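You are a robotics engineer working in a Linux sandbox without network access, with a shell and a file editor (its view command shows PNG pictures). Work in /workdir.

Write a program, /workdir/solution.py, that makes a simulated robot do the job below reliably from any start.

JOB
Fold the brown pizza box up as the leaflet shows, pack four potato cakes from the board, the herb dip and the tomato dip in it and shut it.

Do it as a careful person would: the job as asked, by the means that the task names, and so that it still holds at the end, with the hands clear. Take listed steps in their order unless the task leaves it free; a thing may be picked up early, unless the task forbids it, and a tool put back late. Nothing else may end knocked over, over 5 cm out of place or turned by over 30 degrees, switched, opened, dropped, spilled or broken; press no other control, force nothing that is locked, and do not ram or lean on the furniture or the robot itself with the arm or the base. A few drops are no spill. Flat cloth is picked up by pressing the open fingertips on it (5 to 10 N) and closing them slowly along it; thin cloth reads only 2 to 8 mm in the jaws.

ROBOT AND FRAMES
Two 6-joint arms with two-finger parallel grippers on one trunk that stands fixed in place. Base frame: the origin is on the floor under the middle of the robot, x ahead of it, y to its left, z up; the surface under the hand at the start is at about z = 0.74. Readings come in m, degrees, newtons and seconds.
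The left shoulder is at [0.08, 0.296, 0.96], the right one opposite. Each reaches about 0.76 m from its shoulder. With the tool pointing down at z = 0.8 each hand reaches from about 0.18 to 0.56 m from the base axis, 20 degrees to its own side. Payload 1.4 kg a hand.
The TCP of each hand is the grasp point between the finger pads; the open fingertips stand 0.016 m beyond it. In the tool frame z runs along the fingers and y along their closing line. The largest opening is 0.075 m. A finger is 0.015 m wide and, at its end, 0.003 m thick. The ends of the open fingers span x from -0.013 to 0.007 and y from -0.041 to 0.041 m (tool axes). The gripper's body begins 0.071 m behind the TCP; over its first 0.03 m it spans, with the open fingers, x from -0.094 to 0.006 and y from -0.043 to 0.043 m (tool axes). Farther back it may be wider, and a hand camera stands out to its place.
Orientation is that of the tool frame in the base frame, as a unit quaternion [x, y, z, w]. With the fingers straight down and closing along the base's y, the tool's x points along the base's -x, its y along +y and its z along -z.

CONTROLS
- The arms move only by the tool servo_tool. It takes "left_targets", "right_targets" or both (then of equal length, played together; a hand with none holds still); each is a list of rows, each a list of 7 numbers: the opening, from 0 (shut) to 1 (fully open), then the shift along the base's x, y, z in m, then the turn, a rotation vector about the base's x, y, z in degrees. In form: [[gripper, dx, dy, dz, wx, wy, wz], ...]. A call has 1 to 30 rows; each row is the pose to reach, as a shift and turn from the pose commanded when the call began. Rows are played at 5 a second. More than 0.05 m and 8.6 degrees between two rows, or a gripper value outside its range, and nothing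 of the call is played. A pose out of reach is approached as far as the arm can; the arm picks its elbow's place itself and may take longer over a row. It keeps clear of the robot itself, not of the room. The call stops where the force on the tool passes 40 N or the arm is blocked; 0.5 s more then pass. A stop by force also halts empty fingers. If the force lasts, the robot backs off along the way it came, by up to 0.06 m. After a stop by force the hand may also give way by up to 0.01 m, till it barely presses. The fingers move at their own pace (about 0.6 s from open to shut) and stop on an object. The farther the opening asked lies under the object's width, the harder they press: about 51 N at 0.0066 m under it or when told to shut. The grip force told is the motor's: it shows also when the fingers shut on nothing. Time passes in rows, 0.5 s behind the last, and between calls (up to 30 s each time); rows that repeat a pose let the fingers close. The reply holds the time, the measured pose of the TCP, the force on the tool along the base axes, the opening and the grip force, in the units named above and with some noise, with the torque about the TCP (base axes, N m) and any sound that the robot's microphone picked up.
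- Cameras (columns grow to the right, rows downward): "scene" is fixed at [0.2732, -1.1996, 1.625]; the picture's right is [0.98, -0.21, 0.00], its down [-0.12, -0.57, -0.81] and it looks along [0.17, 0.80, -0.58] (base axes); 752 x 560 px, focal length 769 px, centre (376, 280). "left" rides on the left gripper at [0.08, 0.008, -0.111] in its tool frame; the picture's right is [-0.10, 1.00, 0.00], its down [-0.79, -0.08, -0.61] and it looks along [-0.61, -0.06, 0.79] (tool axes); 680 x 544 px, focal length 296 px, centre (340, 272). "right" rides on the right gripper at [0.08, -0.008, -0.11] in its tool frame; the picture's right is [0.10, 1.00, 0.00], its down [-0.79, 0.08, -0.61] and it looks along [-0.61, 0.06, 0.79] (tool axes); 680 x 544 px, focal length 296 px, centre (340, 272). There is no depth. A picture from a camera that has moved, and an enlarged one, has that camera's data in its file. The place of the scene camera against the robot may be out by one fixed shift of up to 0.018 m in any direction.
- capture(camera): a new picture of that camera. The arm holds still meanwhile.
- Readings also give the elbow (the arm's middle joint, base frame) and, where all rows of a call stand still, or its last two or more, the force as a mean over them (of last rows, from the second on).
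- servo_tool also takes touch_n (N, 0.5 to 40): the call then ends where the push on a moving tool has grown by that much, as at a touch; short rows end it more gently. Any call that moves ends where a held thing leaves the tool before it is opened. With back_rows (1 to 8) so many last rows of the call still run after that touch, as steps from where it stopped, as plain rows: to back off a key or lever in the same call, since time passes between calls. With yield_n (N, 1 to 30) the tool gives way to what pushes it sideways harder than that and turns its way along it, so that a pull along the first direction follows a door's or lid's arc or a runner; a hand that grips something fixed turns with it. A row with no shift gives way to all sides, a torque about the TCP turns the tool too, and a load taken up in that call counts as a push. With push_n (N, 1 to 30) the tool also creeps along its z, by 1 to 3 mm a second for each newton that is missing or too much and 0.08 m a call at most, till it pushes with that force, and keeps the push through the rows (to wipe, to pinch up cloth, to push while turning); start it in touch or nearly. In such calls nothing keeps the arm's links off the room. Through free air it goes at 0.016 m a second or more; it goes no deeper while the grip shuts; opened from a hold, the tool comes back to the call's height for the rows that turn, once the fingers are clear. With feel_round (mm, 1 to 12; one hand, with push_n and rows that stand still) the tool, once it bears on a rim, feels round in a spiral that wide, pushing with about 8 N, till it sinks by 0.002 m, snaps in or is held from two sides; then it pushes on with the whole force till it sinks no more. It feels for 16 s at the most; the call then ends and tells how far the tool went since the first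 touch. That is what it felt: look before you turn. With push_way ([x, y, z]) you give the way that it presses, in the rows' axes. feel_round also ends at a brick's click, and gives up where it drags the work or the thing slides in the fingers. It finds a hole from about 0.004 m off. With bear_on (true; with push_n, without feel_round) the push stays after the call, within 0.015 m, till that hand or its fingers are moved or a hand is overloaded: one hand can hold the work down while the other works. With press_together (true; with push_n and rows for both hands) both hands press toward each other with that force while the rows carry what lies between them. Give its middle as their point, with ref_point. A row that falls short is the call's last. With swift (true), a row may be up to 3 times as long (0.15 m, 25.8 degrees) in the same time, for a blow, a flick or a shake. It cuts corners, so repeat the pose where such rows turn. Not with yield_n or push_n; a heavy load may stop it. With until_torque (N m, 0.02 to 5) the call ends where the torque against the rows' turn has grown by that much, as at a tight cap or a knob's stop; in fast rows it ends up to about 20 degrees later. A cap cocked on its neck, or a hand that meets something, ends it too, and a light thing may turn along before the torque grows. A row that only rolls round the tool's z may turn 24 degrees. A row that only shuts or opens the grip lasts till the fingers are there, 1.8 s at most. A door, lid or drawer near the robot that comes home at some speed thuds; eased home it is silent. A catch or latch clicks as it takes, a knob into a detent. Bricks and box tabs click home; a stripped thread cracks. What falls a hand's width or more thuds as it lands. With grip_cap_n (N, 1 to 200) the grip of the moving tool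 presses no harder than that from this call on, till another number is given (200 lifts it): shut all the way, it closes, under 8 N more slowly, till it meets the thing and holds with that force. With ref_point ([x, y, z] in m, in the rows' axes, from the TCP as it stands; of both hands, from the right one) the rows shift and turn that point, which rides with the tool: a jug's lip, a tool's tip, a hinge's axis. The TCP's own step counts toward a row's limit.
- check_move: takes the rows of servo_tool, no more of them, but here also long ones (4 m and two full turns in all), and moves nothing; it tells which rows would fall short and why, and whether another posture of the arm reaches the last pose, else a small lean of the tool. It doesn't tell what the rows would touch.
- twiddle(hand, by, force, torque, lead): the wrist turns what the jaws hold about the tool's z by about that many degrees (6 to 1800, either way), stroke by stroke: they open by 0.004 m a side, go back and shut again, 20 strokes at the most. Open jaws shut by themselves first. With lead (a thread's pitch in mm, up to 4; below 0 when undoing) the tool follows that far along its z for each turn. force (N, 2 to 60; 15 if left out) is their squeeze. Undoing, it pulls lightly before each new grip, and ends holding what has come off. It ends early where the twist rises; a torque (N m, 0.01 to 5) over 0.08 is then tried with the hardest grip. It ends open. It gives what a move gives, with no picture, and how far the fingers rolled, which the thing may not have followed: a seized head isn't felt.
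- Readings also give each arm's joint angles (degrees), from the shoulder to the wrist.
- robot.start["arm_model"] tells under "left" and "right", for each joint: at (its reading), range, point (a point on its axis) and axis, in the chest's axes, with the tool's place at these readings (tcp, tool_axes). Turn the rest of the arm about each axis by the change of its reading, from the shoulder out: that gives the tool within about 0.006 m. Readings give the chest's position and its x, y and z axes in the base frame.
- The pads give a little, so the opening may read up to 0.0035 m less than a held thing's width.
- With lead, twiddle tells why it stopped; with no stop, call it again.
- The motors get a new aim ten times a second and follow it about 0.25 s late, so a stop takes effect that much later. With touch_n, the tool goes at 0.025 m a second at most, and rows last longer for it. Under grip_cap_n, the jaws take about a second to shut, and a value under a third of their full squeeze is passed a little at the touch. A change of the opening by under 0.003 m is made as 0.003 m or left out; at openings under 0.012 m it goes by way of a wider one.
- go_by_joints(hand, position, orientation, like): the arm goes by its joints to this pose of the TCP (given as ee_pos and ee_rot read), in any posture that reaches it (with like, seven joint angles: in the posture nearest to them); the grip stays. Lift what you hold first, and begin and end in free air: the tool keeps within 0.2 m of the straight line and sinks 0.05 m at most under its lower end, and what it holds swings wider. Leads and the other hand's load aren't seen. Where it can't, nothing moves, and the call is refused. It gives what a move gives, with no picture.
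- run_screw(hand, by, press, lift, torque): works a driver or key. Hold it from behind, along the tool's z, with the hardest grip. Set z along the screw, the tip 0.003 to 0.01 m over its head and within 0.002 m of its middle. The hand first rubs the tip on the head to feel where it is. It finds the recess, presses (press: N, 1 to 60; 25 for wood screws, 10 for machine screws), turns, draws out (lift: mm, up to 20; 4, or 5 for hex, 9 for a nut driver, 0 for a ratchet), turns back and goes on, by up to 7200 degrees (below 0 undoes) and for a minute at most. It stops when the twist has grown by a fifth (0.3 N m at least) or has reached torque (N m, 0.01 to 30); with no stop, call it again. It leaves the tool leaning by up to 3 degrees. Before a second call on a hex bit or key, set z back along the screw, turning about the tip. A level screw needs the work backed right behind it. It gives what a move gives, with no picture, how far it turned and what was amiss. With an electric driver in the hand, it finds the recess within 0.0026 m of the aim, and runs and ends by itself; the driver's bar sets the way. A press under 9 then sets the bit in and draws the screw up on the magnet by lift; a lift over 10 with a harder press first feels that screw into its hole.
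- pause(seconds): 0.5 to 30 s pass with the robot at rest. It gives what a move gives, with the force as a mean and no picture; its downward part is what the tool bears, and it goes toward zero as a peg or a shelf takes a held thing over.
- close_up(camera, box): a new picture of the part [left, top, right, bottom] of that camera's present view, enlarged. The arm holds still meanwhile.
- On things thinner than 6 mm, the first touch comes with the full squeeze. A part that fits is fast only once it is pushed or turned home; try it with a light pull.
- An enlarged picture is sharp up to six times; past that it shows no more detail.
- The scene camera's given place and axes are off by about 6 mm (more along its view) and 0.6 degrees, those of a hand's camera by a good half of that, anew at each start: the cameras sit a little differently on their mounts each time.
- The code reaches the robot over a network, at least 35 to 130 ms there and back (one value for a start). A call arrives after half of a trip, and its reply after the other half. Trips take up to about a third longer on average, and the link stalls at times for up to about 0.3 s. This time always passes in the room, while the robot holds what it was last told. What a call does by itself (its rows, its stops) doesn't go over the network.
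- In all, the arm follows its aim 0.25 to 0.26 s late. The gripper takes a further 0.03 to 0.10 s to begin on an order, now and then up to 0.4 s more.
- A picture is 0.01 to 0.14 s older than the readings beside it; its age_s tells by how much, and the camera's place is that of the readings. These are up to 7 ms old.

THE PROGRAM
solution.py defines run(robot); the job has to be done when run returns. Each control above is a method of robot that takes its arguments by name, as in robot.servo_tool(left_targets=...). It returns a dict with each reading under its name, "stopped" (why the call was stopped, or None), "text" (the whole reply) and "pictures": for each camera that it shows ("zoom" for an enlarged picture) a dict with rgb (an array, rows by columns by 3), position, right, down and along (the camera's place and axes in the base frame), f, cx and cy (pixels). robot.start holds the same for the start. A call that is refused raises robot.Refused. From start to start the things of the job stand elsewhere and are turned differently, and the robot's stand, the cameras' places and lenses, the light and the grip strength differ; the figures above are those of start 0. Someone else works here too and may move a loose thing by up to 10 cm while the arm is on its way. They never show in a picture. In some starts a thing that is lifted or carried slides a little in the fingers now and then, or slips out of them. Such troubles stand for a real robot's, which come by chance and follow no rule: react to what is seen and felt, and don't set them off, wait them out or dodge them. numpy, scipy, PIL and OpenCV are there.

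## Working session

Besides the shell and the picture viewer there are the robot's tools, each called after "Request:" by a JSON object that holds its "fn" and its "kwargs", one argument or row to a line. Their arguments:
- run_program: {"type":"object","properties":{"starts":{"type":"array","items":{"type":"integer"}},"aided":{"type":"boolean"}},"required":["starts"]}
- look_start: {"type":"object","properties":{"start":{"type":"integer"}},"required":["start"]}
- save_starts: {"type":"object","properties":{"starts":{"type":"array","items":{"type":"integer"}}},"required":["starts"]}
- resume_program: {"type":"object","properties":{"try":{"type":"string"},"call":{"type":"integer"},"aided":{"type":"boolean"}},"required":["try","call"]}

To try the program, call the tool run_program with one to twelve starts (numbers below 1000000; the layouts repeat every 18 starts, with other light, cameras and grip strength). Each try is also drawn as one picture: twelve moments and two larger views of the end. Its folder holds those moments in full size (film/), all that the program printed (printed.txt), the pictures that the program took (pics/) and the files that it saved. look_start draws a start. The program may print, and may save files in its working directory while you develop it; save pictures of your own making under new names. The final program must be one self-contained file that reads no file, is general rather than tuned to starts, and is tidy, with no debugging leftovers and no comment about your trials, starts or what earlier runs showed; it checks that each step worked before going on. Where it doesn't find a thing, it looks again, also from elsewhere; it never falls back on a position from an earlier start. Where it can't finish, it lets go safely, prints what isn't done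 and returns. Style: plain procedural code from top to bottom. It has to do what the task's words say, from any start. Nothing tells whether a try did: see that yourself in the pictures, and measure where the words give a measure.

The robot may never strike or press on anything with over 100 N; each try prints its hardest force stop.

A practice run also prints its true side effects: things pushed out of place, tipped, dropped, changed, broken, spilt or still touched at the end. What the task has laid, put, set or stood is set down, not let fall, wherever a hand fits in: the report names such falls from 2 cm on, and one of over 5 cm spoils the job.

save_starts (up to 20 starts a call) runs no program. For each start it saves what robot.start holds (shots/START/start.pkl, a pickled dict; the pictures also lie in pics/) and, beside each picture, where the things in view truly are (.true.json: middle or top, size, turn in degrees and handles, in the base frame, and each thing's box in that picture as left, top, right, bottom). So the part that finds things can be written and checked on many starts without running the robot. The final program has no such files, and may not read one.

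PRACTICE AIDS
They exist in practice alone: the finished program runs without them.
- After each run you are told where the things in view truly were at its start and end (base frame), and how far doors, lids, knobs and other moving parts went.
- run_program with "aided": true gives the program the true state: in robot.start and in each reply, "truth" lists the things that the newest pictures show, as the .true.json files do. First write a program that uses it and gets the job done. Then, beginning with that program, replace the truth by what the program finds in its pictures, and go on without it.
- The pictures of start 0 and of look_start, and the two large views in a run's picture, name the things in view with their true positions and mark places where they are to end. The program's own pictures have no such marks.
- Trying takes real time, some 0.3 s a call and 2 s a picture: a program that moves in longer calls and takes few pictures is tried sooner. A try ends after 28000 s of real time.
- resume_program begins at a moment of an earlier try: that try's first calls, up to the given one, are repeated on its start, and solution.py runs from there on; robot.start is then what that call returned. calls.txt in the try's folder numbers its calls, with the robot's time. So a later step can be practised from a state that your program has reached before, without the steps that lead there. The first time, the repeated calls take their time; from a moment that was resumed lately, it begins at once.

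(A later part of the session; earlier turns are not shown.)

```bash
cd /workdir; ls -R runs/002_start8; cat runs/002_start8/calls.txt; python3 - <<'EOF'
import json,pickle
for s in range(18):
    T={}
    for c in ['scene','left','right']:
        for t in json.load(open(f'shots/{s}/pics/000_{c}.true.json'))['things']:
            T.setdefault(t['name'],t)
    st=pickle.load(open(f'shots/{s}/start.pkl','rb'))
    b=T['brown pizza box'];bd=T.get('board',{'centre':0,'yaw':0})
    print(s,b['centre'],b['yaw'],'board',bd['centre'],bd['yaw'],'L',st['left_ee_pos'],'R',st['right_ee_pos'], st['pictures']['scene']['position'])
print(T.keys())
EOF
```

```text
runs/002_start8:
calls.txt
film
film.png
pics
printed.txt
solution.py
z0.png
z1.png
z2.png
z3.png
z4.png
z5.png

runs/002_start8/film:
00_0s.png
01_0s.png
02_0s.png
03_0s.png
04_0s.png
05_0s.png
06_2s.png
07_2s.png
08_2s.png
09_2s.png
10_2s.png
11_2s.png

runs/002_start8/pics:
000_left.json
000_left.png
000_right.json
000_right.png
000_scene.json
000_scene.png
001_zoom.json
001_zoom.png
002_zoom.json
002_zoom.png
003_zoom.json
003_zoom.png
004_zoom.json
004_zoom.png
005_zoom.json
005_zoom.png
006_zoom.json
006_zoom.png
1 0.1 s close_up
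2 0.5 s close_up
3 0.8 s close_up
4 1.1 s close_up
5 1.5 s close_up
6 1.9 s close_up
0 [0.413, -0.176, 0.741] -142.0 board [0.45, 0.202, 0.744] 71.0 L [0.315, 0.2406, 0.9513] R [0.315, -0.1097, 0.9519] [ 0.2732 -1.1996  1.625 ]
1 [0.497, -0.201, 0.741] -149.0 board [0.545, 0.163, 0.744] -100.0 L [0.3307, 0.2183, 0.9947] R [0.3073, -0.1272, 0.9515] [ 0.4694 -0.8503  1.5573]
2 [0.472, -0.199, 0.741] 180.0 board [0.487, 0.196, 0.744] -179.0 L [0.3294, 0.2166, 0.9794] R [0.2701, -0.0349, 0.9811] [0.3578 0.7686 1.8299]
3 [0.457, -0.194, 0.741] 170.0 board [0.516, 0.213, 0.744] -46.0 L [0.3082, 0.2502, 0.9508] R [0.3186, -0.092, 0.9757] [ 0.2227 -0.7882  1.5226]
4 [0.509, -0.236, 0.741] 158.0 board [0.48, 0.111, 0.744] 88.0 L [0.2909, 0.1631, 1.0188] R [0.306, -0.1282, 0.9525] [ 0.4444 -0.8678  1.5123]
5 [0.463, -0.121, 0.741] 173.0 board 0 0 L [0.2612, 0.5827, 0.9511] R [0.2676, -0.0597, 0.9517] [0.1461 0.7804 2.0116]
6 [0.481, -0.189, 0.741] 165.0 board 0 0 L [0.3146, 0.5313, 0.9529] R [0.3124, -0.1186, 0.9521] [0.1516 0.588  1.673 ]
7 [0.503, -0.127, 0.741] 165.0 board [0.516, 0.251, 0.744] 68.0 L [0.3543, 0.2378, 0.98] R [0.2692, -0.0482, 0.9516] [ 0.2535 -0.6057  1.5962]
8 [0.493, -0.147, 0.741] -161.0 board [0.525, 0.191, 0.744] -94.0 L [0.3218, 0.2318, 1.0134] R [0.2662, -0.0594, 1.0061] [ 0.1327 -0.7326  1.5195]
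9 [0.489, -0.259, 0.741] 173.0 board 0 0 L [0.2785, 0.4431, 1.0029] R [0.3803, -0.2098, 0.9518] [ 0.0155 -0.7493  1.5715]
10 [0.489, -0.244, 0.741] 161.0 board [0.412, 0.112, 0.744] 135.0 L [0.328, 0.5182, 0.9515] R [0.3036, -0.1364, 0.9963] [ 0.0047 -1.4549  1.9397]
11 [0.523, -0.252, 0.741] 150.0 board [0.54, 0.079, 0.744] 76.0 L [0.3375, 0.5062, 0.9546] R [0.2495, -0.1053, 1.0159] [ 0.3988 -0.6929  1.7453]
12 [0.483, -0.223, 0.741] 167.0 board [0.447, 0.133, 0.744] 101.0 L [0.2574, 0.4688, 0.9689] R [0.3123, -0.1125, 0.9533] [0.3221 0.5403 1.6904]
13 [0.512, -0.174, 0.741] 177.0 board 0 0 L [0.3003, 0.5469, 0.9529] R [0.3101, -0.1185, 0.9533] [ 0.2624 -0.7373  1.5866]
14 [0.469, -0.301, 0.741] 172.0 board [0.491, 0.112, 0.744] -176.0 L [0.3784, 0.1992, 0.9517] R [0.2568, -0.088, 1.0115] [ 0.1767 -1.2585  2.2225]
15 [0.441, -0.233, 0.741] 154.0 board [0.396, 0.161, 0.744] 119.0 L [0.2716, 0.1941, 1.0219] R [0.3164, -0.0996, 0.9523] [-0.0157 -0.7769  1.4781]
16 [0.386, -0.291, 0.741] 171.0 board [0.352, 0.072, 0.744] -100.0 L [0.2558, 0.0965, 1.0086] R [0.3559, -0.1683, 0.9525] [-0.2833 -0.5637  1.5876]
17 [0.532, -0.142, 0.741] 169.0 board 0 0 L [0.2348, 0.4945, 0.9823] R [0.2631, -0.0629, 0.9979] [ 0.1891 -0.7286  1.5531]
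dict_keys(['brown pizza box', 'potato cake', 'brown pizza box inside', 'herb dip', 'tomato dip', 'brown pizza box right side', 'brown pizza box right front ear', 'brown pizza box right back ear', 'brown pizza box front wall', 'brown pizza box wall top', 'brown pizza box back wall', 'brown pizza box inner wall', 'brown pizza box right lid wing'])
```

View /workdir/runs/002_start8/z0.png

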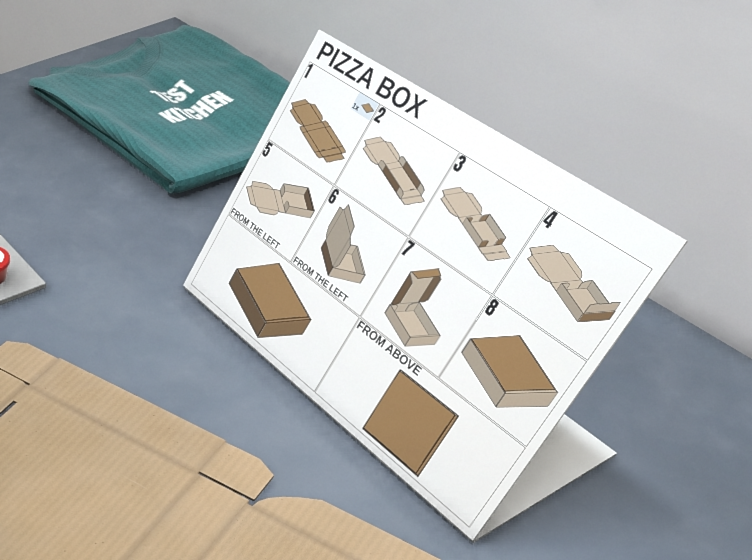

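View /workdir/runs/002_start8/z1.png

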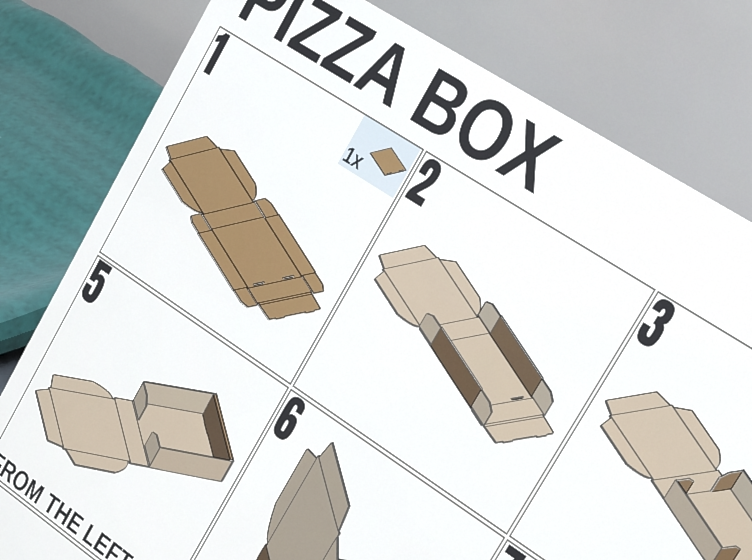

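View /workdir/runs/002_start8/z2.png

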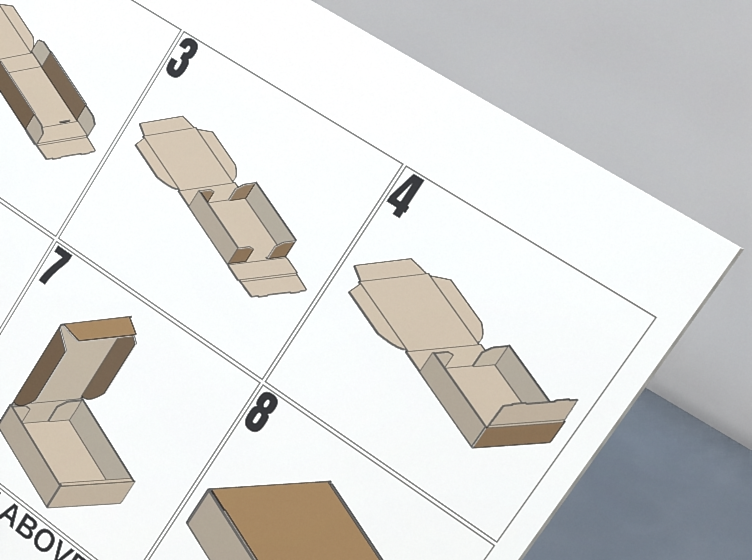

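View /workdir/runs/002_start8/z3.png

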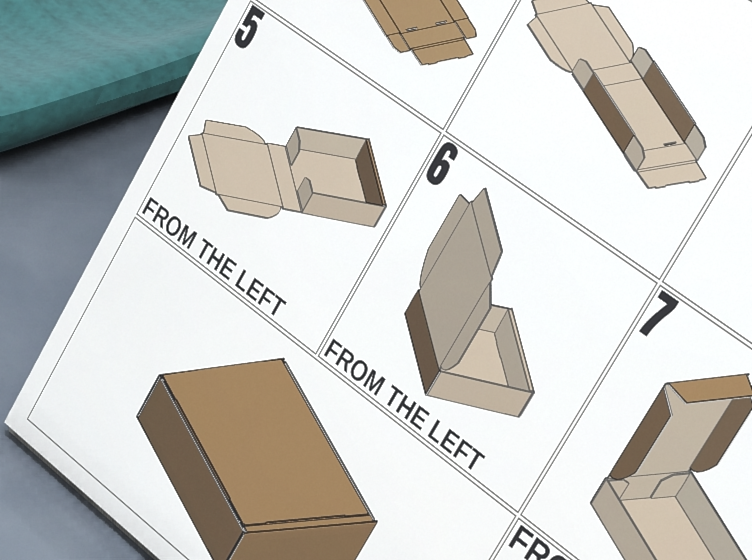

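View /workdir/runs/002_start8/z5.png

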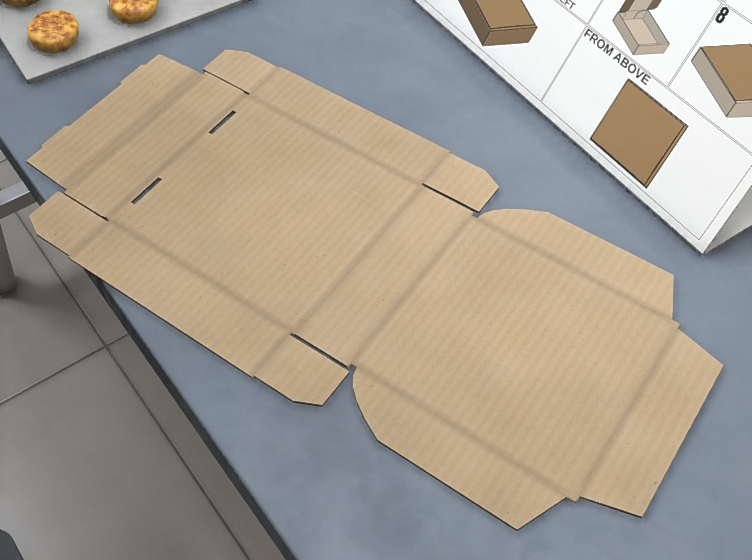

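```bash
cd /workdir; python3 - <<'EOF'
import json,pickle,numpy as np
from collections import defaultdict
D=defaultdict(list)
for s in range(18):
    T={}
    for c in ['scene','left','right']:
        for t in json.load(open(f'shots/{s}/pics/000_{c}.true.json'))['things']:
            T.setdefault(t['name'],t)
    b=T['brown pizza box'];a=np.radians(b['yaw'])
    R=np.array([[np.cos(a),-np.sin(a),0],[np.sin(a),np.cos(a),0],[0,0,1]])
    c=np.array(b['centre'])
    for n,t in T.items():
        if 'pivot' in t:
            D[n].append(np.r_[R.T@(np.array(t['pivot'])-c),R.T@(np.array(t['centre'])-c),R.T@np.array(t['axis']),t['shut_open'],R.T@(np.array(t['handles'][0])-c) if 'handles' in t else [0,0,0]])
        if 'inside' in n: D[n].append(np.r_[R.T@(np.array(t['top'])-c),t['size']])
np.set_printoptions(precision=4,suppress=True,linewidth=200)
for n,v in D.items():
    v=np.array(v);print(n,len(v),v.mean(0),v.std(0).max())
EOF
```

```text
brown pizza box inside 18 [-0.      0.0017  0.002   0.166   0.166 ] 0.0005025899684362911
brown pizza box front wall 18 [-0.0001 -0.1015  0.      0.     -0.1274  0.     -1.0006  0.0003  0.     90.      0.      0.      0.      0.    ] 0.006462095896763047
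brown pizza box wall top 17 [ 0.     -0.1525  0.      0.     -0.1561  0.     -1.0009  0.0002  0.     90.      0.      0.      0.      0.    ] 0.006615716359734428
brown pizza box inner wall 17 [ 0.     -0.1594  0.      0.     -0.1845  0.     -1.0009  0.0002  0.     90.      0.      0.0001 -0.2018  0.    ] 0.006615716359734428
brown pizza box right front ear 18 [ 0.1228 -0.098   0.      0.122  -0.1273  0.     -1.0006  0.0003  0.     90.      0.      0.1177 -0.1501  0.    ] 0.006462095896763047
brown pizza box right side 18 [ 0.0964  0.      0.      0.1221  0.      0.     -0.0003 -1.0006  0.     90.      0.      0.      0.      0.    ] 0.006462095896763043
brown pizza box left front ear 5 [-0.1228 -0.0986  0.     -0.1219 -0.1278  0.     -1.0026  0.001   0.     90.      0.     -0.1117 -0.1505  0.    ] 0.006291431505863759
brown pizza box left side 3 [-0.0966 -0.0001  0.     -0.1223 -0.0003  0.     -0.0002  1.0013  0.     90.      0.      0.      0.      0.    ] 0.006326316053252541
brown pizza box right back ear 16 [ 0.1226  0.0983  0.      0.122   0.1268  0.      1.0003 -0.0009  0.     90.      0.      0.1176  0.1487  0.    ] 0.0065662258888419325
brown pizza box back wall 12 [ 0.      0.1016  0.     -0.0001  0.1272  0.      1.     -0.0008  0.     90.      0.      0.      0.      0.    ] 0.006194768489576937
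brown pizza box right lid wing 5 [ 0.0921  0.2496  0.      0.1122  0.2527  0.      0.0002 -0.9987  0.     90.      0.      0.1271  0.2647  0.    ] 0.0056678273626634525
```

View /workdir/runs/002_start8/film.png

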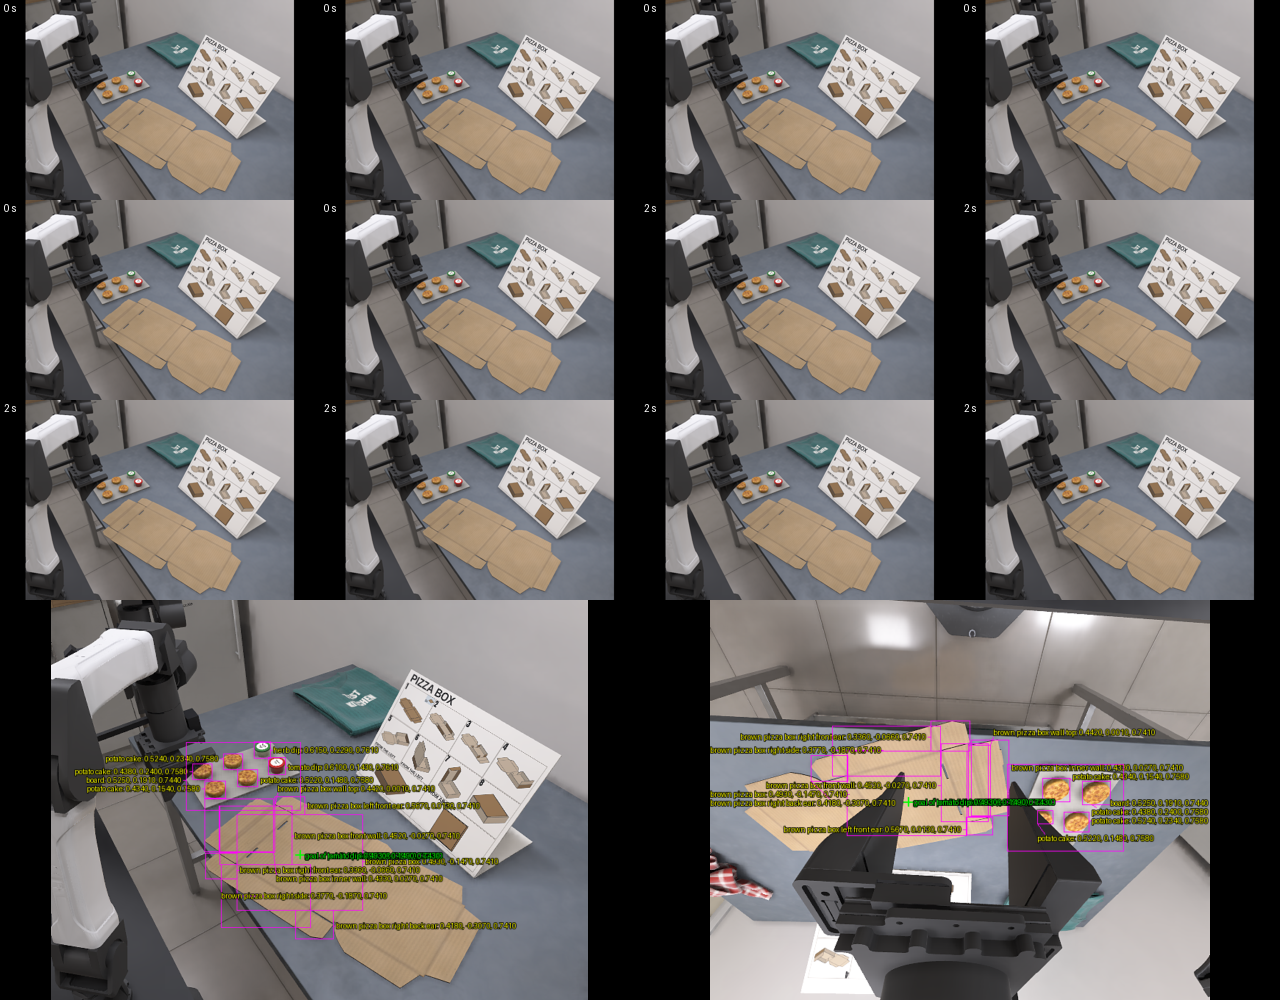

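```bash
cd /workdir; cat > tools.py <<'EOF'
import json,pickle,numpy as np,cv2
from PIL import Image
def loadpic(path):
    p=json.load(open(path.replace('.png','.json')))
    p={k:(np.array(v) if isinstance(v,list) else v) for k,v in p.items()}
    p['rgb']=np.array(Image.open(path).convert('RGB'))
    return p
def proj(p,P):
    d=np.asarray(P)-p['position']
    z=d@p['along']
    return np.stack([p['cx']+p['f']*(d@p['right'])/z,p['cy']+p['f']*(d@p['down'])/z],-1)
def truth(s):
    T={}
    for c in ['scene','left','right']:
        for t in json.load(open(f'shots/{s}/pics/000_{c}.true.json'))['things']:
            T.setdefault(t['name'],t)
    return T
def boxframe(b):
    a=np.radians(b['yaw'])
    R=np.array([[np.cos(a),-np.sin(a),0],[np.sin(a),np.cos(a),0],[0,0,1]])
    return np.array(b['centre']),R
def rectify(p,c,R,xr,yr,res,z):
    xs=np.arange(xr[0],xr[1],res);ys=np.arange(yr[0],yr[1],res)
    X,Y=np.meshgrid(xs,ys,indexing='ij')
    P=np.stack([X,Y,0*X],-1)@R.T+c;P[...,2]=z
    uv=proj(p,P).astype(np.float32)
    return cv2.remap(p['rgb'],uv[...,0],uv[...,1],cv2.INTER_CUBIC)
EOF
cat > solution.py <<'EOF'
import numpy as np
from PIL import Image
def run(robot):
    for i,b in enumerate([[300,200,520,400],[320,330,520,520],[300,200,440,300],[400,200,520,300],[310,310,430,410],[410,310,520,400],[320,420,430,520],[410,420,520,520]]):
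        r=robot.close_up(camera="scene",box=b)
    r=robot.servo_tool(left_targets=[[0,0,0,0,0,0,0]]*5,right_targets=[[0,0,0,0,0,0,0]]*5)
    print(r["text"]); print({k:(v if k not in('pictures','text','truth') else type(v)) for k,v in r.items()}); print(r['pictures'].keys())
    for t in r['truth']: print(t)
    r=robot.capture(camera="right")
    print(r["text"])
    r=robot.check_move(right_targets=[[0,0.1,0,0,0,0,0],[0,0.3,0,-0.2,0,0,0],[0,0.5,0,-0.2,0,0,0]])
    print(r["text"]); print({k:(v if k not in('pictures','text','truth') else type(v)) for k,v in r.items()});
    print(dir(robot))
EOF
```

```text
(no output)
```

Request:
{"fn": "run_program", "kwargs": {
  "starts": [7],
  "aided": true
}}

```text
start 7: the program ran to its end; ended at 3 s after 11 calls; force stops 0; side effects: none; picture: runs/003_start7/film.png
truly, at the start (base frame, m): brown pizza box middle [0.503, -0.127, 0.741], turned 165.0 degrees; potato cake middle [0.532, 0.292, 0.758], turned 98.0 degrees; brown pizza box inside top [0.502, -0.129, 0.743], turned 165.0 degrees; potato cake middle [0.503, 0.211, 0.758], turned 28.0 degrees; potato cake middle [0.584, 0.178, 0.758], turned -112.0 degrees; potato cake middle [0.614, 0.259, 0.758], turned -42.0 degrees; herb dip middle [0.418, 0.243, 0.761], turned 68.0 degrees; tomato dip middle [0.45, 0.323, 0.761], turned 68.0 degrees; brown pizza box right side middle [0.384, -0.096, 0.741], turned to 0.0 degrees (shut 90.0, open 0.0); brown pizza box right front ear middle [0.417, 0.027, 0.741], turned to -0.0 degrees (shut 90.0, open 0.0); brown pizza box right back ear middle [0.352, -0.218, 0.741], turned to 0.0 degrees (shut 90.0, open 0.0); board middle [0.516, 0.251, 0.744], turned 68.0 degrees; brown pizza box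 front wall middle [0.535, -0.004, 0.741], turned to -0.0 degrees (shut 90.0, open 0.0); brown pizza box back wall middle [0.47, -0.25, 0.741], turned to -0.0 degrees (shut 90.0, open 0.0); brown pizza box wall top middle [0.543, 0.024, 0.741], turned to -0.0 degrees (shut 90.0, open 0.0); brown pizza box inner wall middle [0.55, 0.051, 0.741], turned to 0.0 degrees (shut 90.0, open 0.0)
truly, at the end (base frame, m): brown pizza box middle [0.503, -0.127, 0.741], turned 165.0 degrees; potato cake middle [0.532, 0.292, 0.758], turned 98.0 degrees; brown pizza box inside top [0.502, -0.129, 0.743], turned 165.0 degrees; potato cake middle [0.503, 0.211, 0.758], turned 28.0 degrees; potato cake middle [0.584, 0.178, 0.758], turned -112.0 degrees; potato cake middle [0.614, 0.259, 0.758], turned -42.0 degrees; herb dip middle [0.418, 0.243, 0.761], turned 68.0 degrees; tomato dip middle [0.45, 0.323, 0.761], turned 68.0 degrees; brown pizza box right side middle [0.384, -0.096, 0.741], turned to 0.0 degrees (shut 90.0, open 0.0); brown pizza box right front ear middle [0.417, 0.027, 0.741], turned to -0.0 degrees (shut 90.0, open 0.0); brown pizza box right back ear middle [0.352, -0.218, 0.741], turned to 0.0 degrees (shut 90.0, open 0.0); board middle [0.516, 0.251, 0.744], turned 68.0 degrees; brown pizza box front wall middle [0.535, -0.004, 0.741], turned to -0.0 degrees (shut 90.0, open 0.0); brown pizza box back wall middle [0.47, -0.25, 0.741], turned to -0.0 degrees (shut 90.0, open 0.0); brown pizza box wall top middle [0.543, 0.024, 0.741], turned to -0.0 degrees (shut 90.0, open 0.0); brown pizza box inner wall middle [0.55, 0.051, 0.741], turned to 0.0 degrees (shut 90.0, open 0.0)
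truly, parts that move: brown pizza box right side turns from 90 (shut) to 0 (open) degrees: 0 at the start, 0 to 0 on the way, 0 at the end; brown pizza box right front ear turns from 90 (shut) to 0 (open) degrees: -0 at the start, -0 to -0 on the way, -0 at the end; brown pizza box right back ear turns from 90 (shut) to 0 (open) degrees: 0 at the start, 0 to 0 on the way, 0 at the end; brown pizza box front wall turns from 90 (shut) to 0 (open) degrees: -0 at the start, -0 to -0 on the way, -0 at the end; brown pizza box back wall turns from 90 (shut) to 0 (open) degrees: -0 at the start, -0 to -0 on the way, -0 at the end; brown pizza box wall top turns from 90 (shut) to 0 (open) degrees: -0 at the start, -0 to -0 on the way, -0 at the end; brown pizza box inner wall turns from 90 (shut) to 0 (open) degrees: 0 at the start, 0 to 0 on the way, 0 at the end
z': [0.748, 0.774]}
{'name': 'brown pizza box right side', 'centre': [0.384, -0.096, 0.741], 'moves': 'turns', 'axis': [0.26, 0.97, 0.0], 'pivot': [0.409, -0.102, 0.741], 'now': 0.0, 'shut_open': [90.0, 0.0]}
{'name': 'brown pizza box right front ear', 'centre': [0.417, 0.027, 0.741], 'handles': [[0.427, 0.048, 0.741]], 'moves': 'turns', 'axis': [0.97, -0.26, 0.0], 'pivot': [0.409, -0.001, 0.741], 'now': -0.0, 'shut_open': [90.0, 0.0]}
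{'name': 'brown pizza box right back ear', 'centre': [0.352, -0.218, 0.741], 'handles': [[0.351, -0.241, 0.741]], 'moves': 'turns', 'axis': [-0.97, 0.26, 0.0], 'pivot': [0.359, -0.191, 0.741], 'now': 0.0, 'shut_open': [90.0, 0.0]}
{'name': 'board', 'centre': [0.516, 0.251, 0.744], 'size': [0.17, 0.27, 0.008], 'yaw': 68.0, 'tilt': 0, 'foot_top_z': [0.74, 0.748]}
{'name': 'brown pizza box front wall', 'centre': [0.535, -0.004, 0.741], 'moves': 'turns', 'axis': [0.97, -0.26, 0.0], 'pivot': [0.529, -0.029, 0.741], 'now': -0.0, 'shut_open': [90.0, 0.0]}
{'name': 'brown pizza box back wall', 'centre': [0.47, -0.25, 0.741], 'moves': 'turns', 'axis': [-0.97, 0.26, 0.0], 'pivot': [0.477, -0.225, 0.741], 'now': -0.0, 'shut_open': [90.0, 0.0]}
{'name': 'brown pizza box wall top', 'centre': [0.543, 0.024, 0.741], 'moves': 'turns', 'axis': [0.97, -0.26, 0.0], 'pivot': [0.542, 0.02, 0.741], 'now': -0.0, 'shut_open': [90.0, 0.0]}
{'name': 'brown pizza box inner wall', 'centre': [0.55, 0.051, 0.741], 'handles': [[0.554, 0.068, 0.741]], 'moves': 'turns', 'axis': [0.97, -0.26, 0.0], 'pivot': [0.543, 0.027, 0.741], 'now': 0.0, 'shut_open': [90.0, 0.0]}
taken
right hand would fall short: row 2, 3 (row 2: joint 4 at its end (1 is at the shoulder); short by 0.132 m and 0.0 degrees; no clear posture reaches the last pose from here)
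{'stopped': None, 'text': <class 'str'>, 'right hand would fall short': 'row 2, 3 (row 2: joint 4 at its end (1 is at the shoulder); short by 0.132 m and 0.0 degrees; no clear posture reaches the last pose from here)', 'truth': <class 'list'>, 'pictures': <class 'dict'>}
['Refused', '__class__', '__delattr__', '__dict__', '__dir__', '__doc__', '__eq__', '__firstlineno__', '__format__', '__ge__', '__getattr__', '__getattribute__', '__getstate__', '__gt__', '__hash__', '__init__', '__init_subclass__', '__le__', '__lt__', '__module__', '__ne__', '__new__', '__reduce__', '__reduce_ex__', '__repr__', '__setattr__', '__sizeof__', '__static_attributes__', '__str__', '__subclasshook__', '__weakref__', '_answer', '_n', 'start']
```

```bash
cd /workdir; grep -v "^{'name" runs/003_start7/printed.txt | cut -c1-900; ls runs/003_start7/pics; python3 - <<'EOF'
from tools import *
T=truth(7);c,R=boxframe(T['brown pizza box'])
ims=[]
for i in (1,2):
    p=loadpic(f'runs/003_start7/pics/00{i}_zoom.png')
    ims.append(rectify(p,c,R,(-0.17,0.17),(-0.24,0.44),0.0004,0.743))
im=np.where((ims[0].sum(-1)>0)[...,None],ims[0],ims[1])
im=np.ascontiguousarray(im)
for y in np.arange(-0.2,0.44,0.05):
    u=int((y+0.24)/0.0004);cv2.line(im,(u,0),(u,15),(255,0,0),1);cv2.putText(im,f'{y:.2f}',(u,28),0,0.4,(255,255,0))
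for x in np.arange(-0.15,0.17,0.05):
    u=int((x+0.17)/0.0004);cv2.line(im,(0,u),(15,u),(255,0,0),1);cv2.putText(im,f'{x:.2f}',(18,u),0,0.4,(255,255,0))
Image.fromarray(im).save('v/rect.png')
EOF
```

```text
clock: 2.5
left_ee_pos: [0.3544, 0.2381, 0.98]
left_ee_rot: [0.003, 1.0, -0.006, 0.001]
left_wrist_force: [-0.4, 0.0, 0.1]
left_mean force: [0.05, -0.06, 0.06]
left_ft_torque: [0.03, 0.0, 0.02]
left_gripper_width: 0.0
left_finger_force: 38.1
left_joint angles: [10.1, 15.6, 0.0, 86.8, 77.4, 89.3, 9.8]
left_elbow: [0.15, 0.284, 1.2142]
right_ee_pos: [0.2691, -0.0481, 0.9516]
right_ee_rot: [-0.007, 1.0, -0.002, 0.005]
right_wrist_force: [-0.1, -0.1, 0.5]
right_mean force: [-0.37, -0.15, -0.23]
right_ft_torque: [-0.01, 0.04, 0.02]
right_gripper_width: 0.0
right_finger_force: 34.9
right_joint angles: [45.2, 18.7, 0.0, 89.1, 71.9, 90.6, 44.4]
right_elbow: [0.1339, -0.226, 1.21]
left joints allow a turn about the tool's z of: [130.0, -110.0]
right joints allow a turn about the tool's z of: [70.0, -170.0]
chest position: [0.0001, 0.0001, 0.9601]
chest axes: [[1.0, 0.0, 0.0], [0.0, 1.0, 0.0], [0.0, 0.0, 1.0]]
{'stopped': None, 'text': <class 'str'>, 'clock': 2.5, 'left_ee_pos': [0.3544, 0.2381, 0.98], 'left_ee_rot': [0.003, 1.0, -0.006, 0.001], 'left_wrist_force': [-0.4, 0.0, 0.1], 'left_mean force': [0.05, -0.06, 0.06], 'left_ft_torque': [0.03, 0.0, 0.02], 'left_gripper_width': 0.0, 'left_finger_force': 38.1, 'left_joint angles': [10.1, 15.6, 0.0, 86.8, 77.4, 89.3, 9.8], 'left_elbow': [0.15, 0.284, 1.2142], 'right_ee_pos': [0.2691, -0.0481, 0.9516], 'right_ee_rot': [-0.007, 1.0, -0.002, 0.005], 'right_wrist_force': [-0.1, -0.1, 0.5], 'right_mean force': [-0.37, -0.15, -0.23], 'right_ft_torque': [-0.01, 0.04, 0.02], 'right_gripper_width': 0.0, 'right_finger_force': 34.9, 'right_joint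 angles': [45.2, 18.7, 0.0, 89.1, 71.9, 90.6, 44.4], 'right_elbow': [0.1339, -0.226, 1.21], "left joints allow a turn about the tool's z of": [130.0, -110.0], "right joints allow a turn about the tool's z of": [70
dict_keys([])
taken
right hand would fall short: row 2, 3 (row 2: joint 4 at its end (1 is at the shoulder); short by 0.132 m and 0.0 degrees; no clear posture reaches the last pose from here)
{'stopped': None, 'text': <class 'str'>, 'right hand would fall short': 'row 2, 3 (row 2: joint 4 at its end (1 is at the shoulder); short by 0.132 m and 0.0 degrees; no clear posture reaches the last pose from here)', 'truth': <class 'list'>, 'pictures': <class 'dict'>}
['Refused', '__class__', '__delattr__', '__dict__', '__dir__', '__doc__', '__eq__', '__firstlineno__', '__format__', '__ge__', '__getattr__', '__getattribute__', '__getstate__', '__gt__', '__hash__', '__init__', '__init_subclass__', '__le__', '__lt__', '__module__', '__ne__', '__new__', '__reduce__', '__reduce_ex__', '__repr__', '__setattr__', '__sizeof__', '__static_attributes__', '__str__', '__subclasshook__', '__weakref__', '_answer', '_n', 'start']
000_left.json
000_left.png
000_right.json
000_right.png
000_scene.json
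000_scene.png
001_zoom.json
001_zoom.png
002_zoom.json
002_zoom.png
003_zoom.json
003_zoom.png
004_zoom.json
004_zoom.png
005_zoom.json
005_zoom.png
006_zoom.json
006_zoom.png
007_zoom.json
007_zoom.png
008_zoom.json
008_zoom.png
010_right.json
010_right.png
```

View /workdir/v/rect.png

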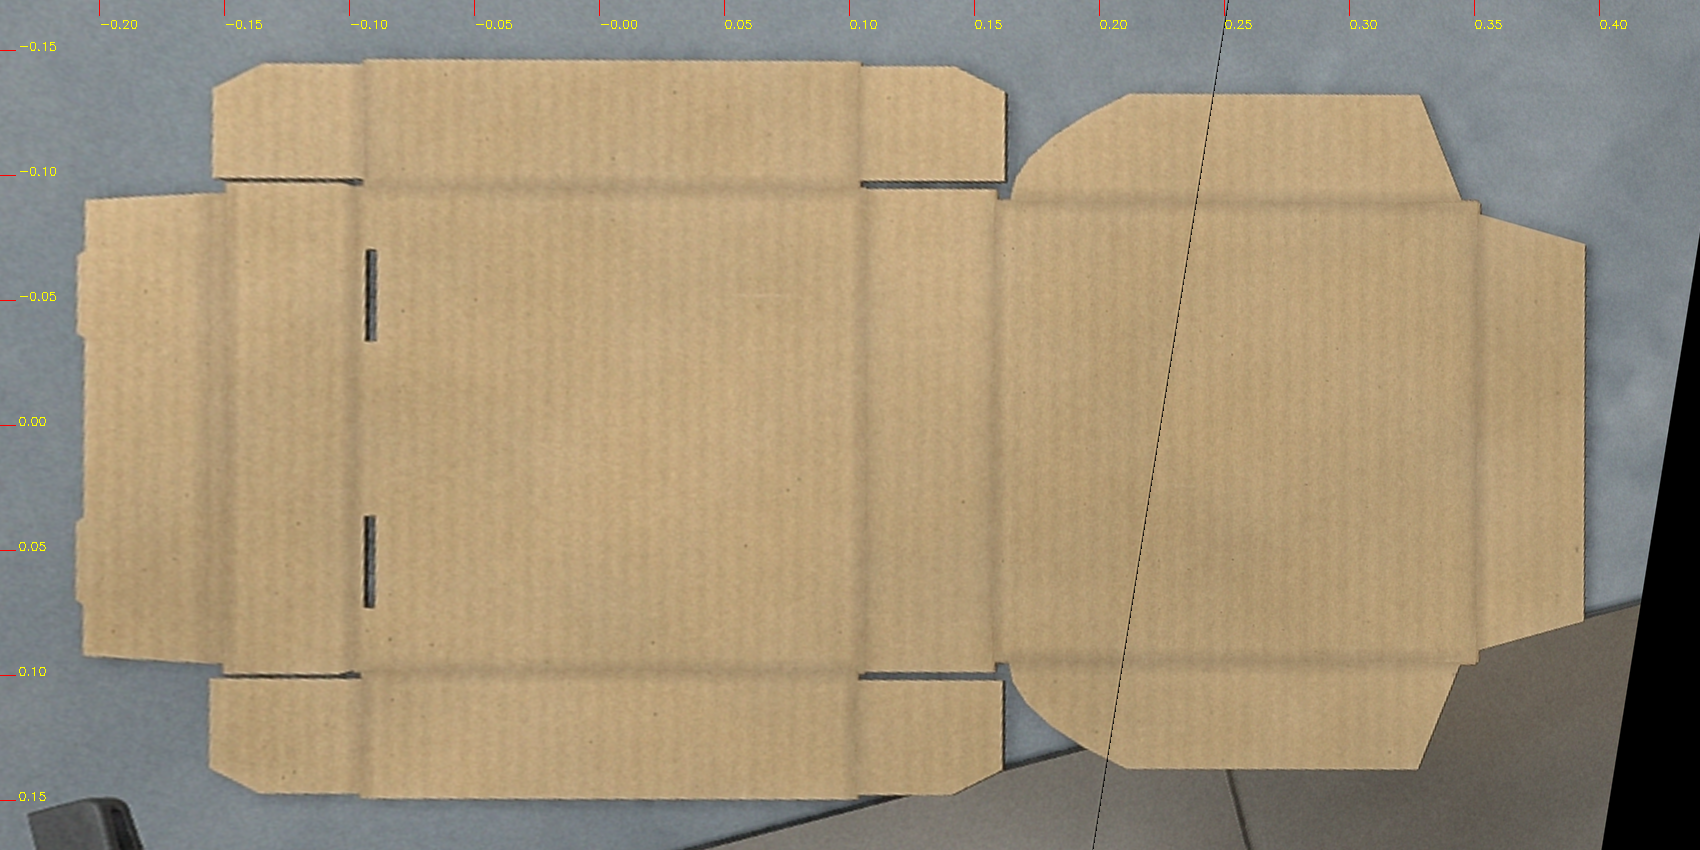

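```bash
cd /workdir
cat > lib.py <<'EOF'
import numpy as np, json
from scipy.spatial.transform import Rotation as Rot
from PIL import Image
np.set_printoptions(precision=4,suppress=True,linewidth=200)
S={}
def unit(v):
    v=np.asarray(v,float);return v/np.linalg.norm(v)
def rot(axis,deg): return Rot.from_rotvec(unit(axis)*np.radians(deg)).as_matrix()
def init(robot):
    S['robot']=robot;S['r']=robot.start;S['n']=0
    for h in('left','right'):
        S[h]=dict(p=np.array(robot.start[h+'_ee_pos']),R=Rot.from_quat(robot.start[h+'_ee_rot']).as_matrix(),g=min(1,robot.start[h+'_gripper_width']/0.075))
def meas(h):
    r=S['r'];return np.array(r[h+'_ee_pos']),Rot.from_quat(r[h+'_ee_rot']).as_matrix()
def force(h): return np.array(S['r'][h+'_wrist_force'])
def tool(z,x):
    z=unit(z);x=np.asarray(x,float);x=unit(x-z*(x@z));return np.column_stack([x,np.cross(z,x),z])
def seg(a,b,step,turn,nmin=1):
    w=Rot.from_matrix(b[1]@a[1].T).as_rotvec()
    n=max(nmin,int(np.ceil(np.linalg.norm(b[0]-a[0])/step)),int(np.ceil(np.degrees(np.linalg.norm(w))/turn)))
    return [(a[0]+(b[0]-a[0])*k/n,Rot.from_rotvec(w*k/n).as_matrix()@a[1],a[2]+(b[2]-a[2])*k/n) for k in range(1,n+1)]
def play(paths,**kw):
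    n=max(len(v) for v in paths.values())
    paths={h:v+[v[-1]]*(n-len(v)) for h,v in paths.items()}
    for i in range(0,n,30):
        a={}
        for h,v in paths.items():
            c=S[h]
            a[h+'_targets']=[[float(np.clip(g,0,1)),*map(float,p-c['p']),*map(float,np.degrees(Rot.from_matrix(R@c['R'].T).as_rotvec()))] for p,R,g in v[i:i+30]]
        r=S['r']=S['robot'].servo_tool(**a,**kw)
        for h,v in paths.items():
            p,R,g=v[i:i+30][-1];S[h]=dict(p=np.array(p),R=R,g=g)
        if r['stopped']:
            print('STOP',r['stopped'])
            for h in paths:
                S[h]['p'],S[h]['R']=meas(h)
            return r
    return r
def cur(h): c=S[h];return (c['p'],c['R'],c['g'])
def path(h,ways,step=0.04,turn=8,nmin=1):
    a=cur(h);out=[]
    for w in ways:
        b=(a[0] if w[0] is None else np.array(w[0],float),a[1] if len(w)<2 or w[1] is None else w[1],a[2] if len(w)<3 or w[2] is None else w[2])
        out+=seg(a,b,step,turn,nmin);a=b
    return out
def move(h,p=None,R=None,g=None,step=0.04,turn=8,nmin=1,**kw):
    return play({h:path(h,[(p,R,g)],step,turn,nmin)},**kw)
def show(h,tag=''):
    p,R=meas(h);c=S[h]
    print(f"{tag:10s}{h[0]} t={S['r']['clock']} p",p,'err',(p-c['p'])*1000,'rot',np.degrees(Rot.from_matrix(R@c['R'].T).as_rotvec()).round(1),'F',force(h),'w',S['r'][h+'_gripper_width'],S['r'][h+'_finger_force'])
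def proj(p,P):
    d=np.asarray(P)-p['position'];z=d@p['along']
    return np.stack([p['cx']+p['f']*(d@p['right'])/z,p['cy']+p['f']*(d@p['down'])/z],-1)
def zoom(P,size):
    p=S['robot'].start['pictures']['scene'] if 'scene' in S['robot'].start['pictures'] else None
    if p is None:
        if 'scene' not in S: S['scene']=S['robot'].capture(camera='scene')['pictures']['scene']
        p=S['scene']
    u,v=proj(p,P);w=size/2*p['f']/((np.asarray(P)-p['position'])@p['along']);hh=w*560/752
    u=np.clip(u,w,752-w);v=np.clip(v,hh,560-hh)
    r=S['robot'].close_up(camera='scene',box=[int(u-w),int(v-hh),int(u+w),int(v+hh)])
    note(r);return r
TR={}
def note(r):
    for t in r.get('truth') or []: TR[t['name'].replace('brown pizza box ','')]=t
def angles(r=None):
    r=r or S['r'];note(r)
    b=TR['brown pizza box']
    return f"box {b['centre']} {b['yaw']} tilt {b['tilt']} | "+' '.join(f"{''.join(w[0] for w in t['name'].split()[3:])}={t['now']:.0f}" for t in r['truth'] if 'now' in t)
def boxframe():
    b=TR['brown pizza box'];return np.array([*b['centre'][:2],0.74]),rot([0,0,1],b['yaw'])
EOF
cat > mk.sh <<'EOF'
#!/bin/bash
cat lib.py "$@" > solution.py
EOF
chmod +x mk.sh
cat > e1.py <<'EOF'
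def run(robot):
    init(robot)
    P=np.array([0.42,-0.25,0.86])
    for i,(z,x,g) in enumerate([([0,0,-1],[-1,0,0],1),([0,0,-1],[0,-1,0],1),([0,0,-1],[0,-1,0],0),([0,0.5,-0.86],[-1,0,0],0)]):
        move('right',P,tool(z,x),g);move('right',nmin=3);show('right')
        zoom(P+[0,0,0.06],0.3)
        robot.capture(camera='right')
EOF
./mk.sh e1.py
```

```text
(no output)
```

Request:
{"fn": "run_program", "kwargs": {
  "starts": [4],
  "aided": true
}}

```text
start 4: the program ran to its end; ended at 15 s after 16 calls; force stops 0; side effects: none; picture: runs/004_start4/film.png
truly, at the start (base frame, m): brown pizza box middle [0.509, -0.236, 0.741], turned 158.0 degrees; potato cake middle [0.569, 0.151, 0.758], turned -22.0 degrees; brown pizza box inside top [0.509, -0.237, 0.743], turned 158.0 degrees; potato cake middle [0.482, 0.069, 0.758], turned 48.0 degrees; potato cake middle [0.568, 0.065, 0.758], turned -92.0 degrees; potato cake middle [0.482, 0.155, 0.758], turned 118.0 degrees; herb dip middle [0.391, 0.071, 0.761], turned 88.0 degrees; tomato dip middle [0.394, 0.157, 0.761], turned 88.0 degrees; brown pizza box right side middle [0.396, -0.189, 0.741], turned to 0.0 degrees (shut 90.0, open 0.0); brown pizza box right front ear middle [0.445, -0.071, 0.741], turned to -0.0 degrees (shut 90.0, open 0.0); brown pizza box right back ear middle [0.348, -0.306, 0.741], turned to 0.0 degrees (shut 90.0, open 0.0); brown pizza box front wall middle [0.558, -0.118, 0.741], turned to -0.0 degrees (shut 90.0, open 0.0); board middle [0.48, 0.111, 0.744], turned 88.0 degrees; brown pizza box wall top middle [0.569, -0.091, 0.741], turned to -0.0 degrees (shut 90.0, open 0.0); brown pizza box back wall middle [0.461, -0.353, 0.741], turned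 to -0.0 degrees (shut 90.0, open 0.0); brown pizza box inner wall middle [0.58, -0.065, 0.741], turned to 0.0 degrees (shut 90.0, open 0.0)
truly, at the end (base frame, m): brown pizza box middle [0.509, -0.236, 0.741], turned 158.0 degrees; potato cake middle [0.569, 0.151, 0.758], turned -22.0 degrees; brown pizza box inside top [0.509, -0.237, 0.743], turned 158.0 degrees; potato cake middle [0.482, 0.069, 0.758], turned 48.0 degrees; potato cake middle [0.568, 0.065, 0.758], turned -92.0 degrees; potato cake middle [0.482, 0.155, 0.758], turned 118.0 degrees; herb dip middle [0.391, 0.071, 0.761], turned 88.0 degrees; tomato dip middle [0.394, 0.157, 0.761], turned 88.0 degrees; brown pizza box right side middle [0.396, -0.189, 0.741], turned to 0.0 degrees (shut 90.0, open 0.0); brown pizza box right back ear middle [0.348, -0.306, 0.741], turned to 0.0 degrees (shut 90.0, open 0.0); brown pizza box back wall middle [0.461, -0.353, 0.741], turned to -0.0 degrees (shut 90.0, open 0.0); brown pizza box right front ear middle [0.445, -0.071, 0.741], turned to -0.0 degrees (shut 90.0, open 0.0); brown pizza box front wall middle [0.558, -0.118, 0.741], turned to -0.0 degrees (shut 90.0, open 0.0); brown pizza box left side middle [0.622, -0.282, 0.741], turned to 0.0 degrees (shut 90.0, open 0.0); brown pizza box right lid wing middle [0.309, -0.426, 0.741], turned to 0.0 degrees (shut 90.0, open 0.0); brown pizza box left back ear middle [0.574, -0.399, 0.741], turned to 0.0 degrees (shut 90.0, open 0.0)
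truly, parts that move: brown pizza box right side turns from 90 (shut) to 0 (open) degrees: 0 at the start, 0 to 0 on the way, 0 at the end; brown pizza box right front ear turns from 90 (shut) to 0 (open) degrees: -0 at the start, -0 to -0 on the way, -0 at the end; brown pizza box right back ear turns from 90 (shut) to 0 (open) degrees: 0 at the start, 0 to 0 on the way, 0 at the end; brown pizza box front wall turns from 90 (shut) to 0 (open) degrees: -0 at the start, -0 to -0 on the way, -0 at the end; brown pizza box wall top turns from 90 (shut) to 0 (open) degrees: -0 at the start, -0 to -0 on the way, -0 at the end; brown pizza box back wall turns from 90 (shut) to 0 (open) degrees: -0 at the start, -0 to -0 on the way, -0 at the end; brown pizza box inner wall turns from 90 (shut) to 0 (open) degrees: 0 at the start, 0 to 0 on the way, 0 at the end; brown pizza box right lid wing turns from 90 (shut) to 0 (open) degrees: 0 at the start, 0 to 0 on the way, 0 at the end
          r t=2.8 p [ 0.4139 -0.2499  0.8638] err [-6.1  0.1  3.8] rot [ 0.   0.6 -0.2] F [-6.5 -0.9  0.3] w 0.075 0.0
          r t=7.3 p [ 0.419  -0.2512  0.8534] err [-1.  -1.2 -6.6] rot [-0.2  1.5 -1. ] F [ 5.5  1.1 -1. ] w 0.075 0.1
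          r t=10.0 p [ 0.4187 -0.2512  0.854 ] err [-1.3 -1.2 -6. ] rot [-0.2  1.3 -0.6] F [ 6.   1.7 -0.1] w 0.0 38.6
          r t=14.6 p [ 0.4207 -0.251   0.8588] err [ 0.7 -1.  -1.2] rot [-0.8  0.1  0.9] F [ 3.5 -0.4 -0.3] w 0.0 38.9
```

```bash
cd /workdir; cat > sheet.py <<'EOF'
import sys,glob
from PIL import Image,ImageDraw
# usage: sheet.py out cols scale files...
out,cols,sc=sys.argv[1],int(sys.argv[2]),float(sys.argv[3]);fs=sys.argv[4:]
ims=[Image.open(f).convert('RGB') for f in fs]
w=int(max(i.width for i in ims)*sc);h=int(max(i.height for i in ims)*sc)
W=Image.new('RGB',(w*cols,h*((len(ims)+cols-1)//cols)))
for k,(i,f) in enumerate(zip(ims,fs)):
    i=i.resize((int(i.width*sc),int(i.height*sc)),Image.LANCZOS);ImageDraw.Draw(i).text((3,3),f.split('/')[-1][:-4],fill=(255,255,0))
    W.paste(i,((k%cols)*w,(k//cols)*h))
W.save(out)
EOF
python3 sheet.py v/s.png 2 0.9 runs/004_start4/pics/*zoom.png; python3 sheet.py v/s2.png 2 1 runs/004_start4/pics/008_right.png runs/004_start4/pics/012_right.png
```

```text
Traceback (most recent call last):
  File "/workdir/sheet.py", line 5, in <module>
    ims=[Image.open(f).convert('RGB') for f in fs]
         ~~~~~~~~~~^^^
FileNotFoundError: [Errno 2] No such file or directory: 'runs/004_start4/pics/008_right.png'
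```

View /workdir/v/s.png

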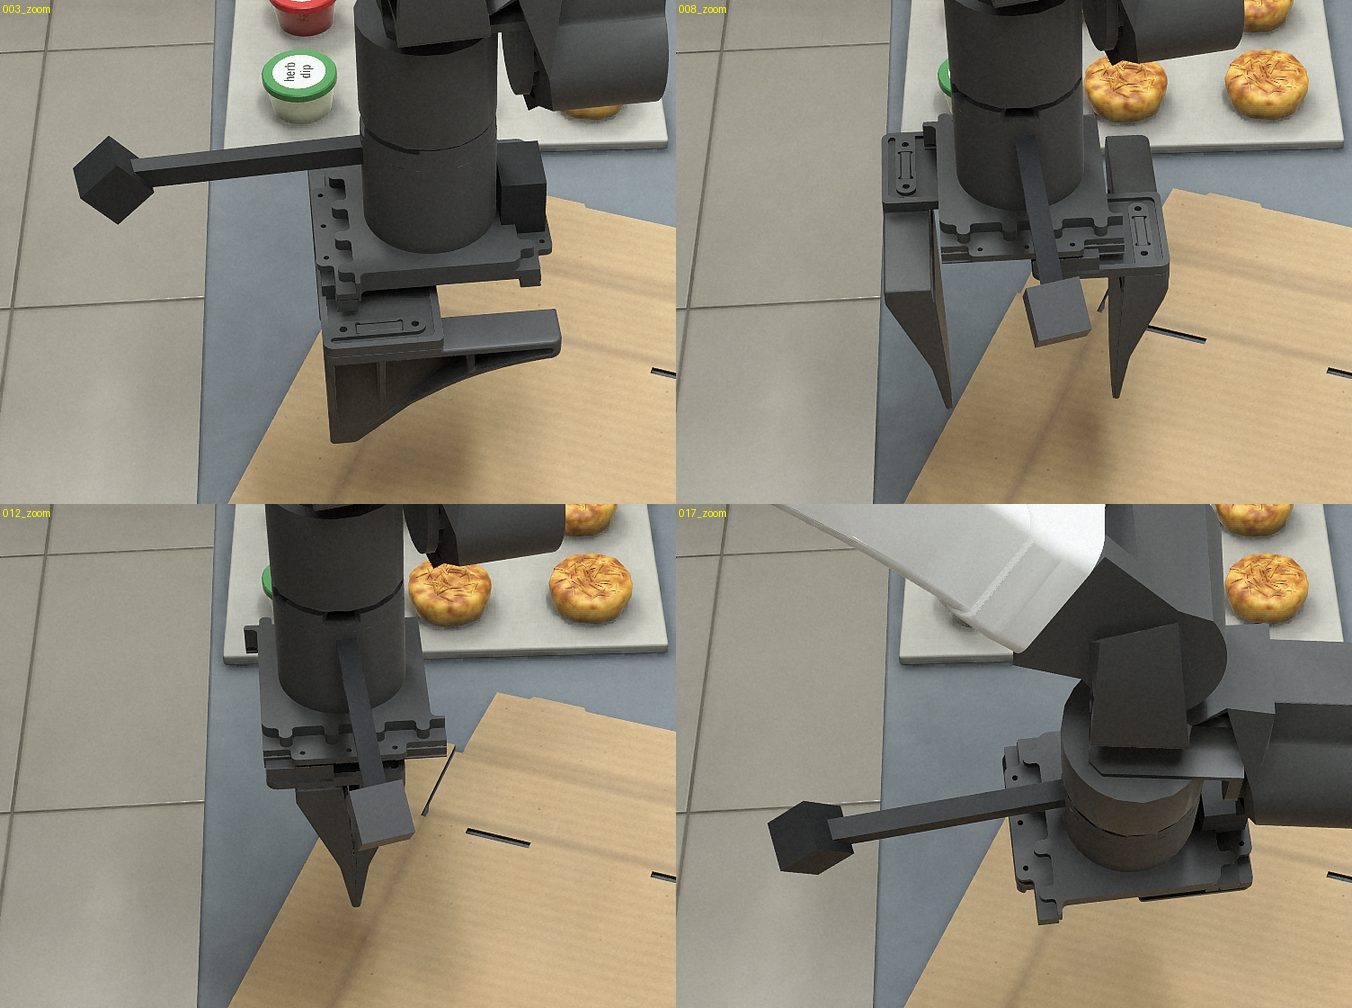

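View /workdir/v/s2.png

```text
The path /workdir/v/s2.png does not exist. Please provide a valid path.
```

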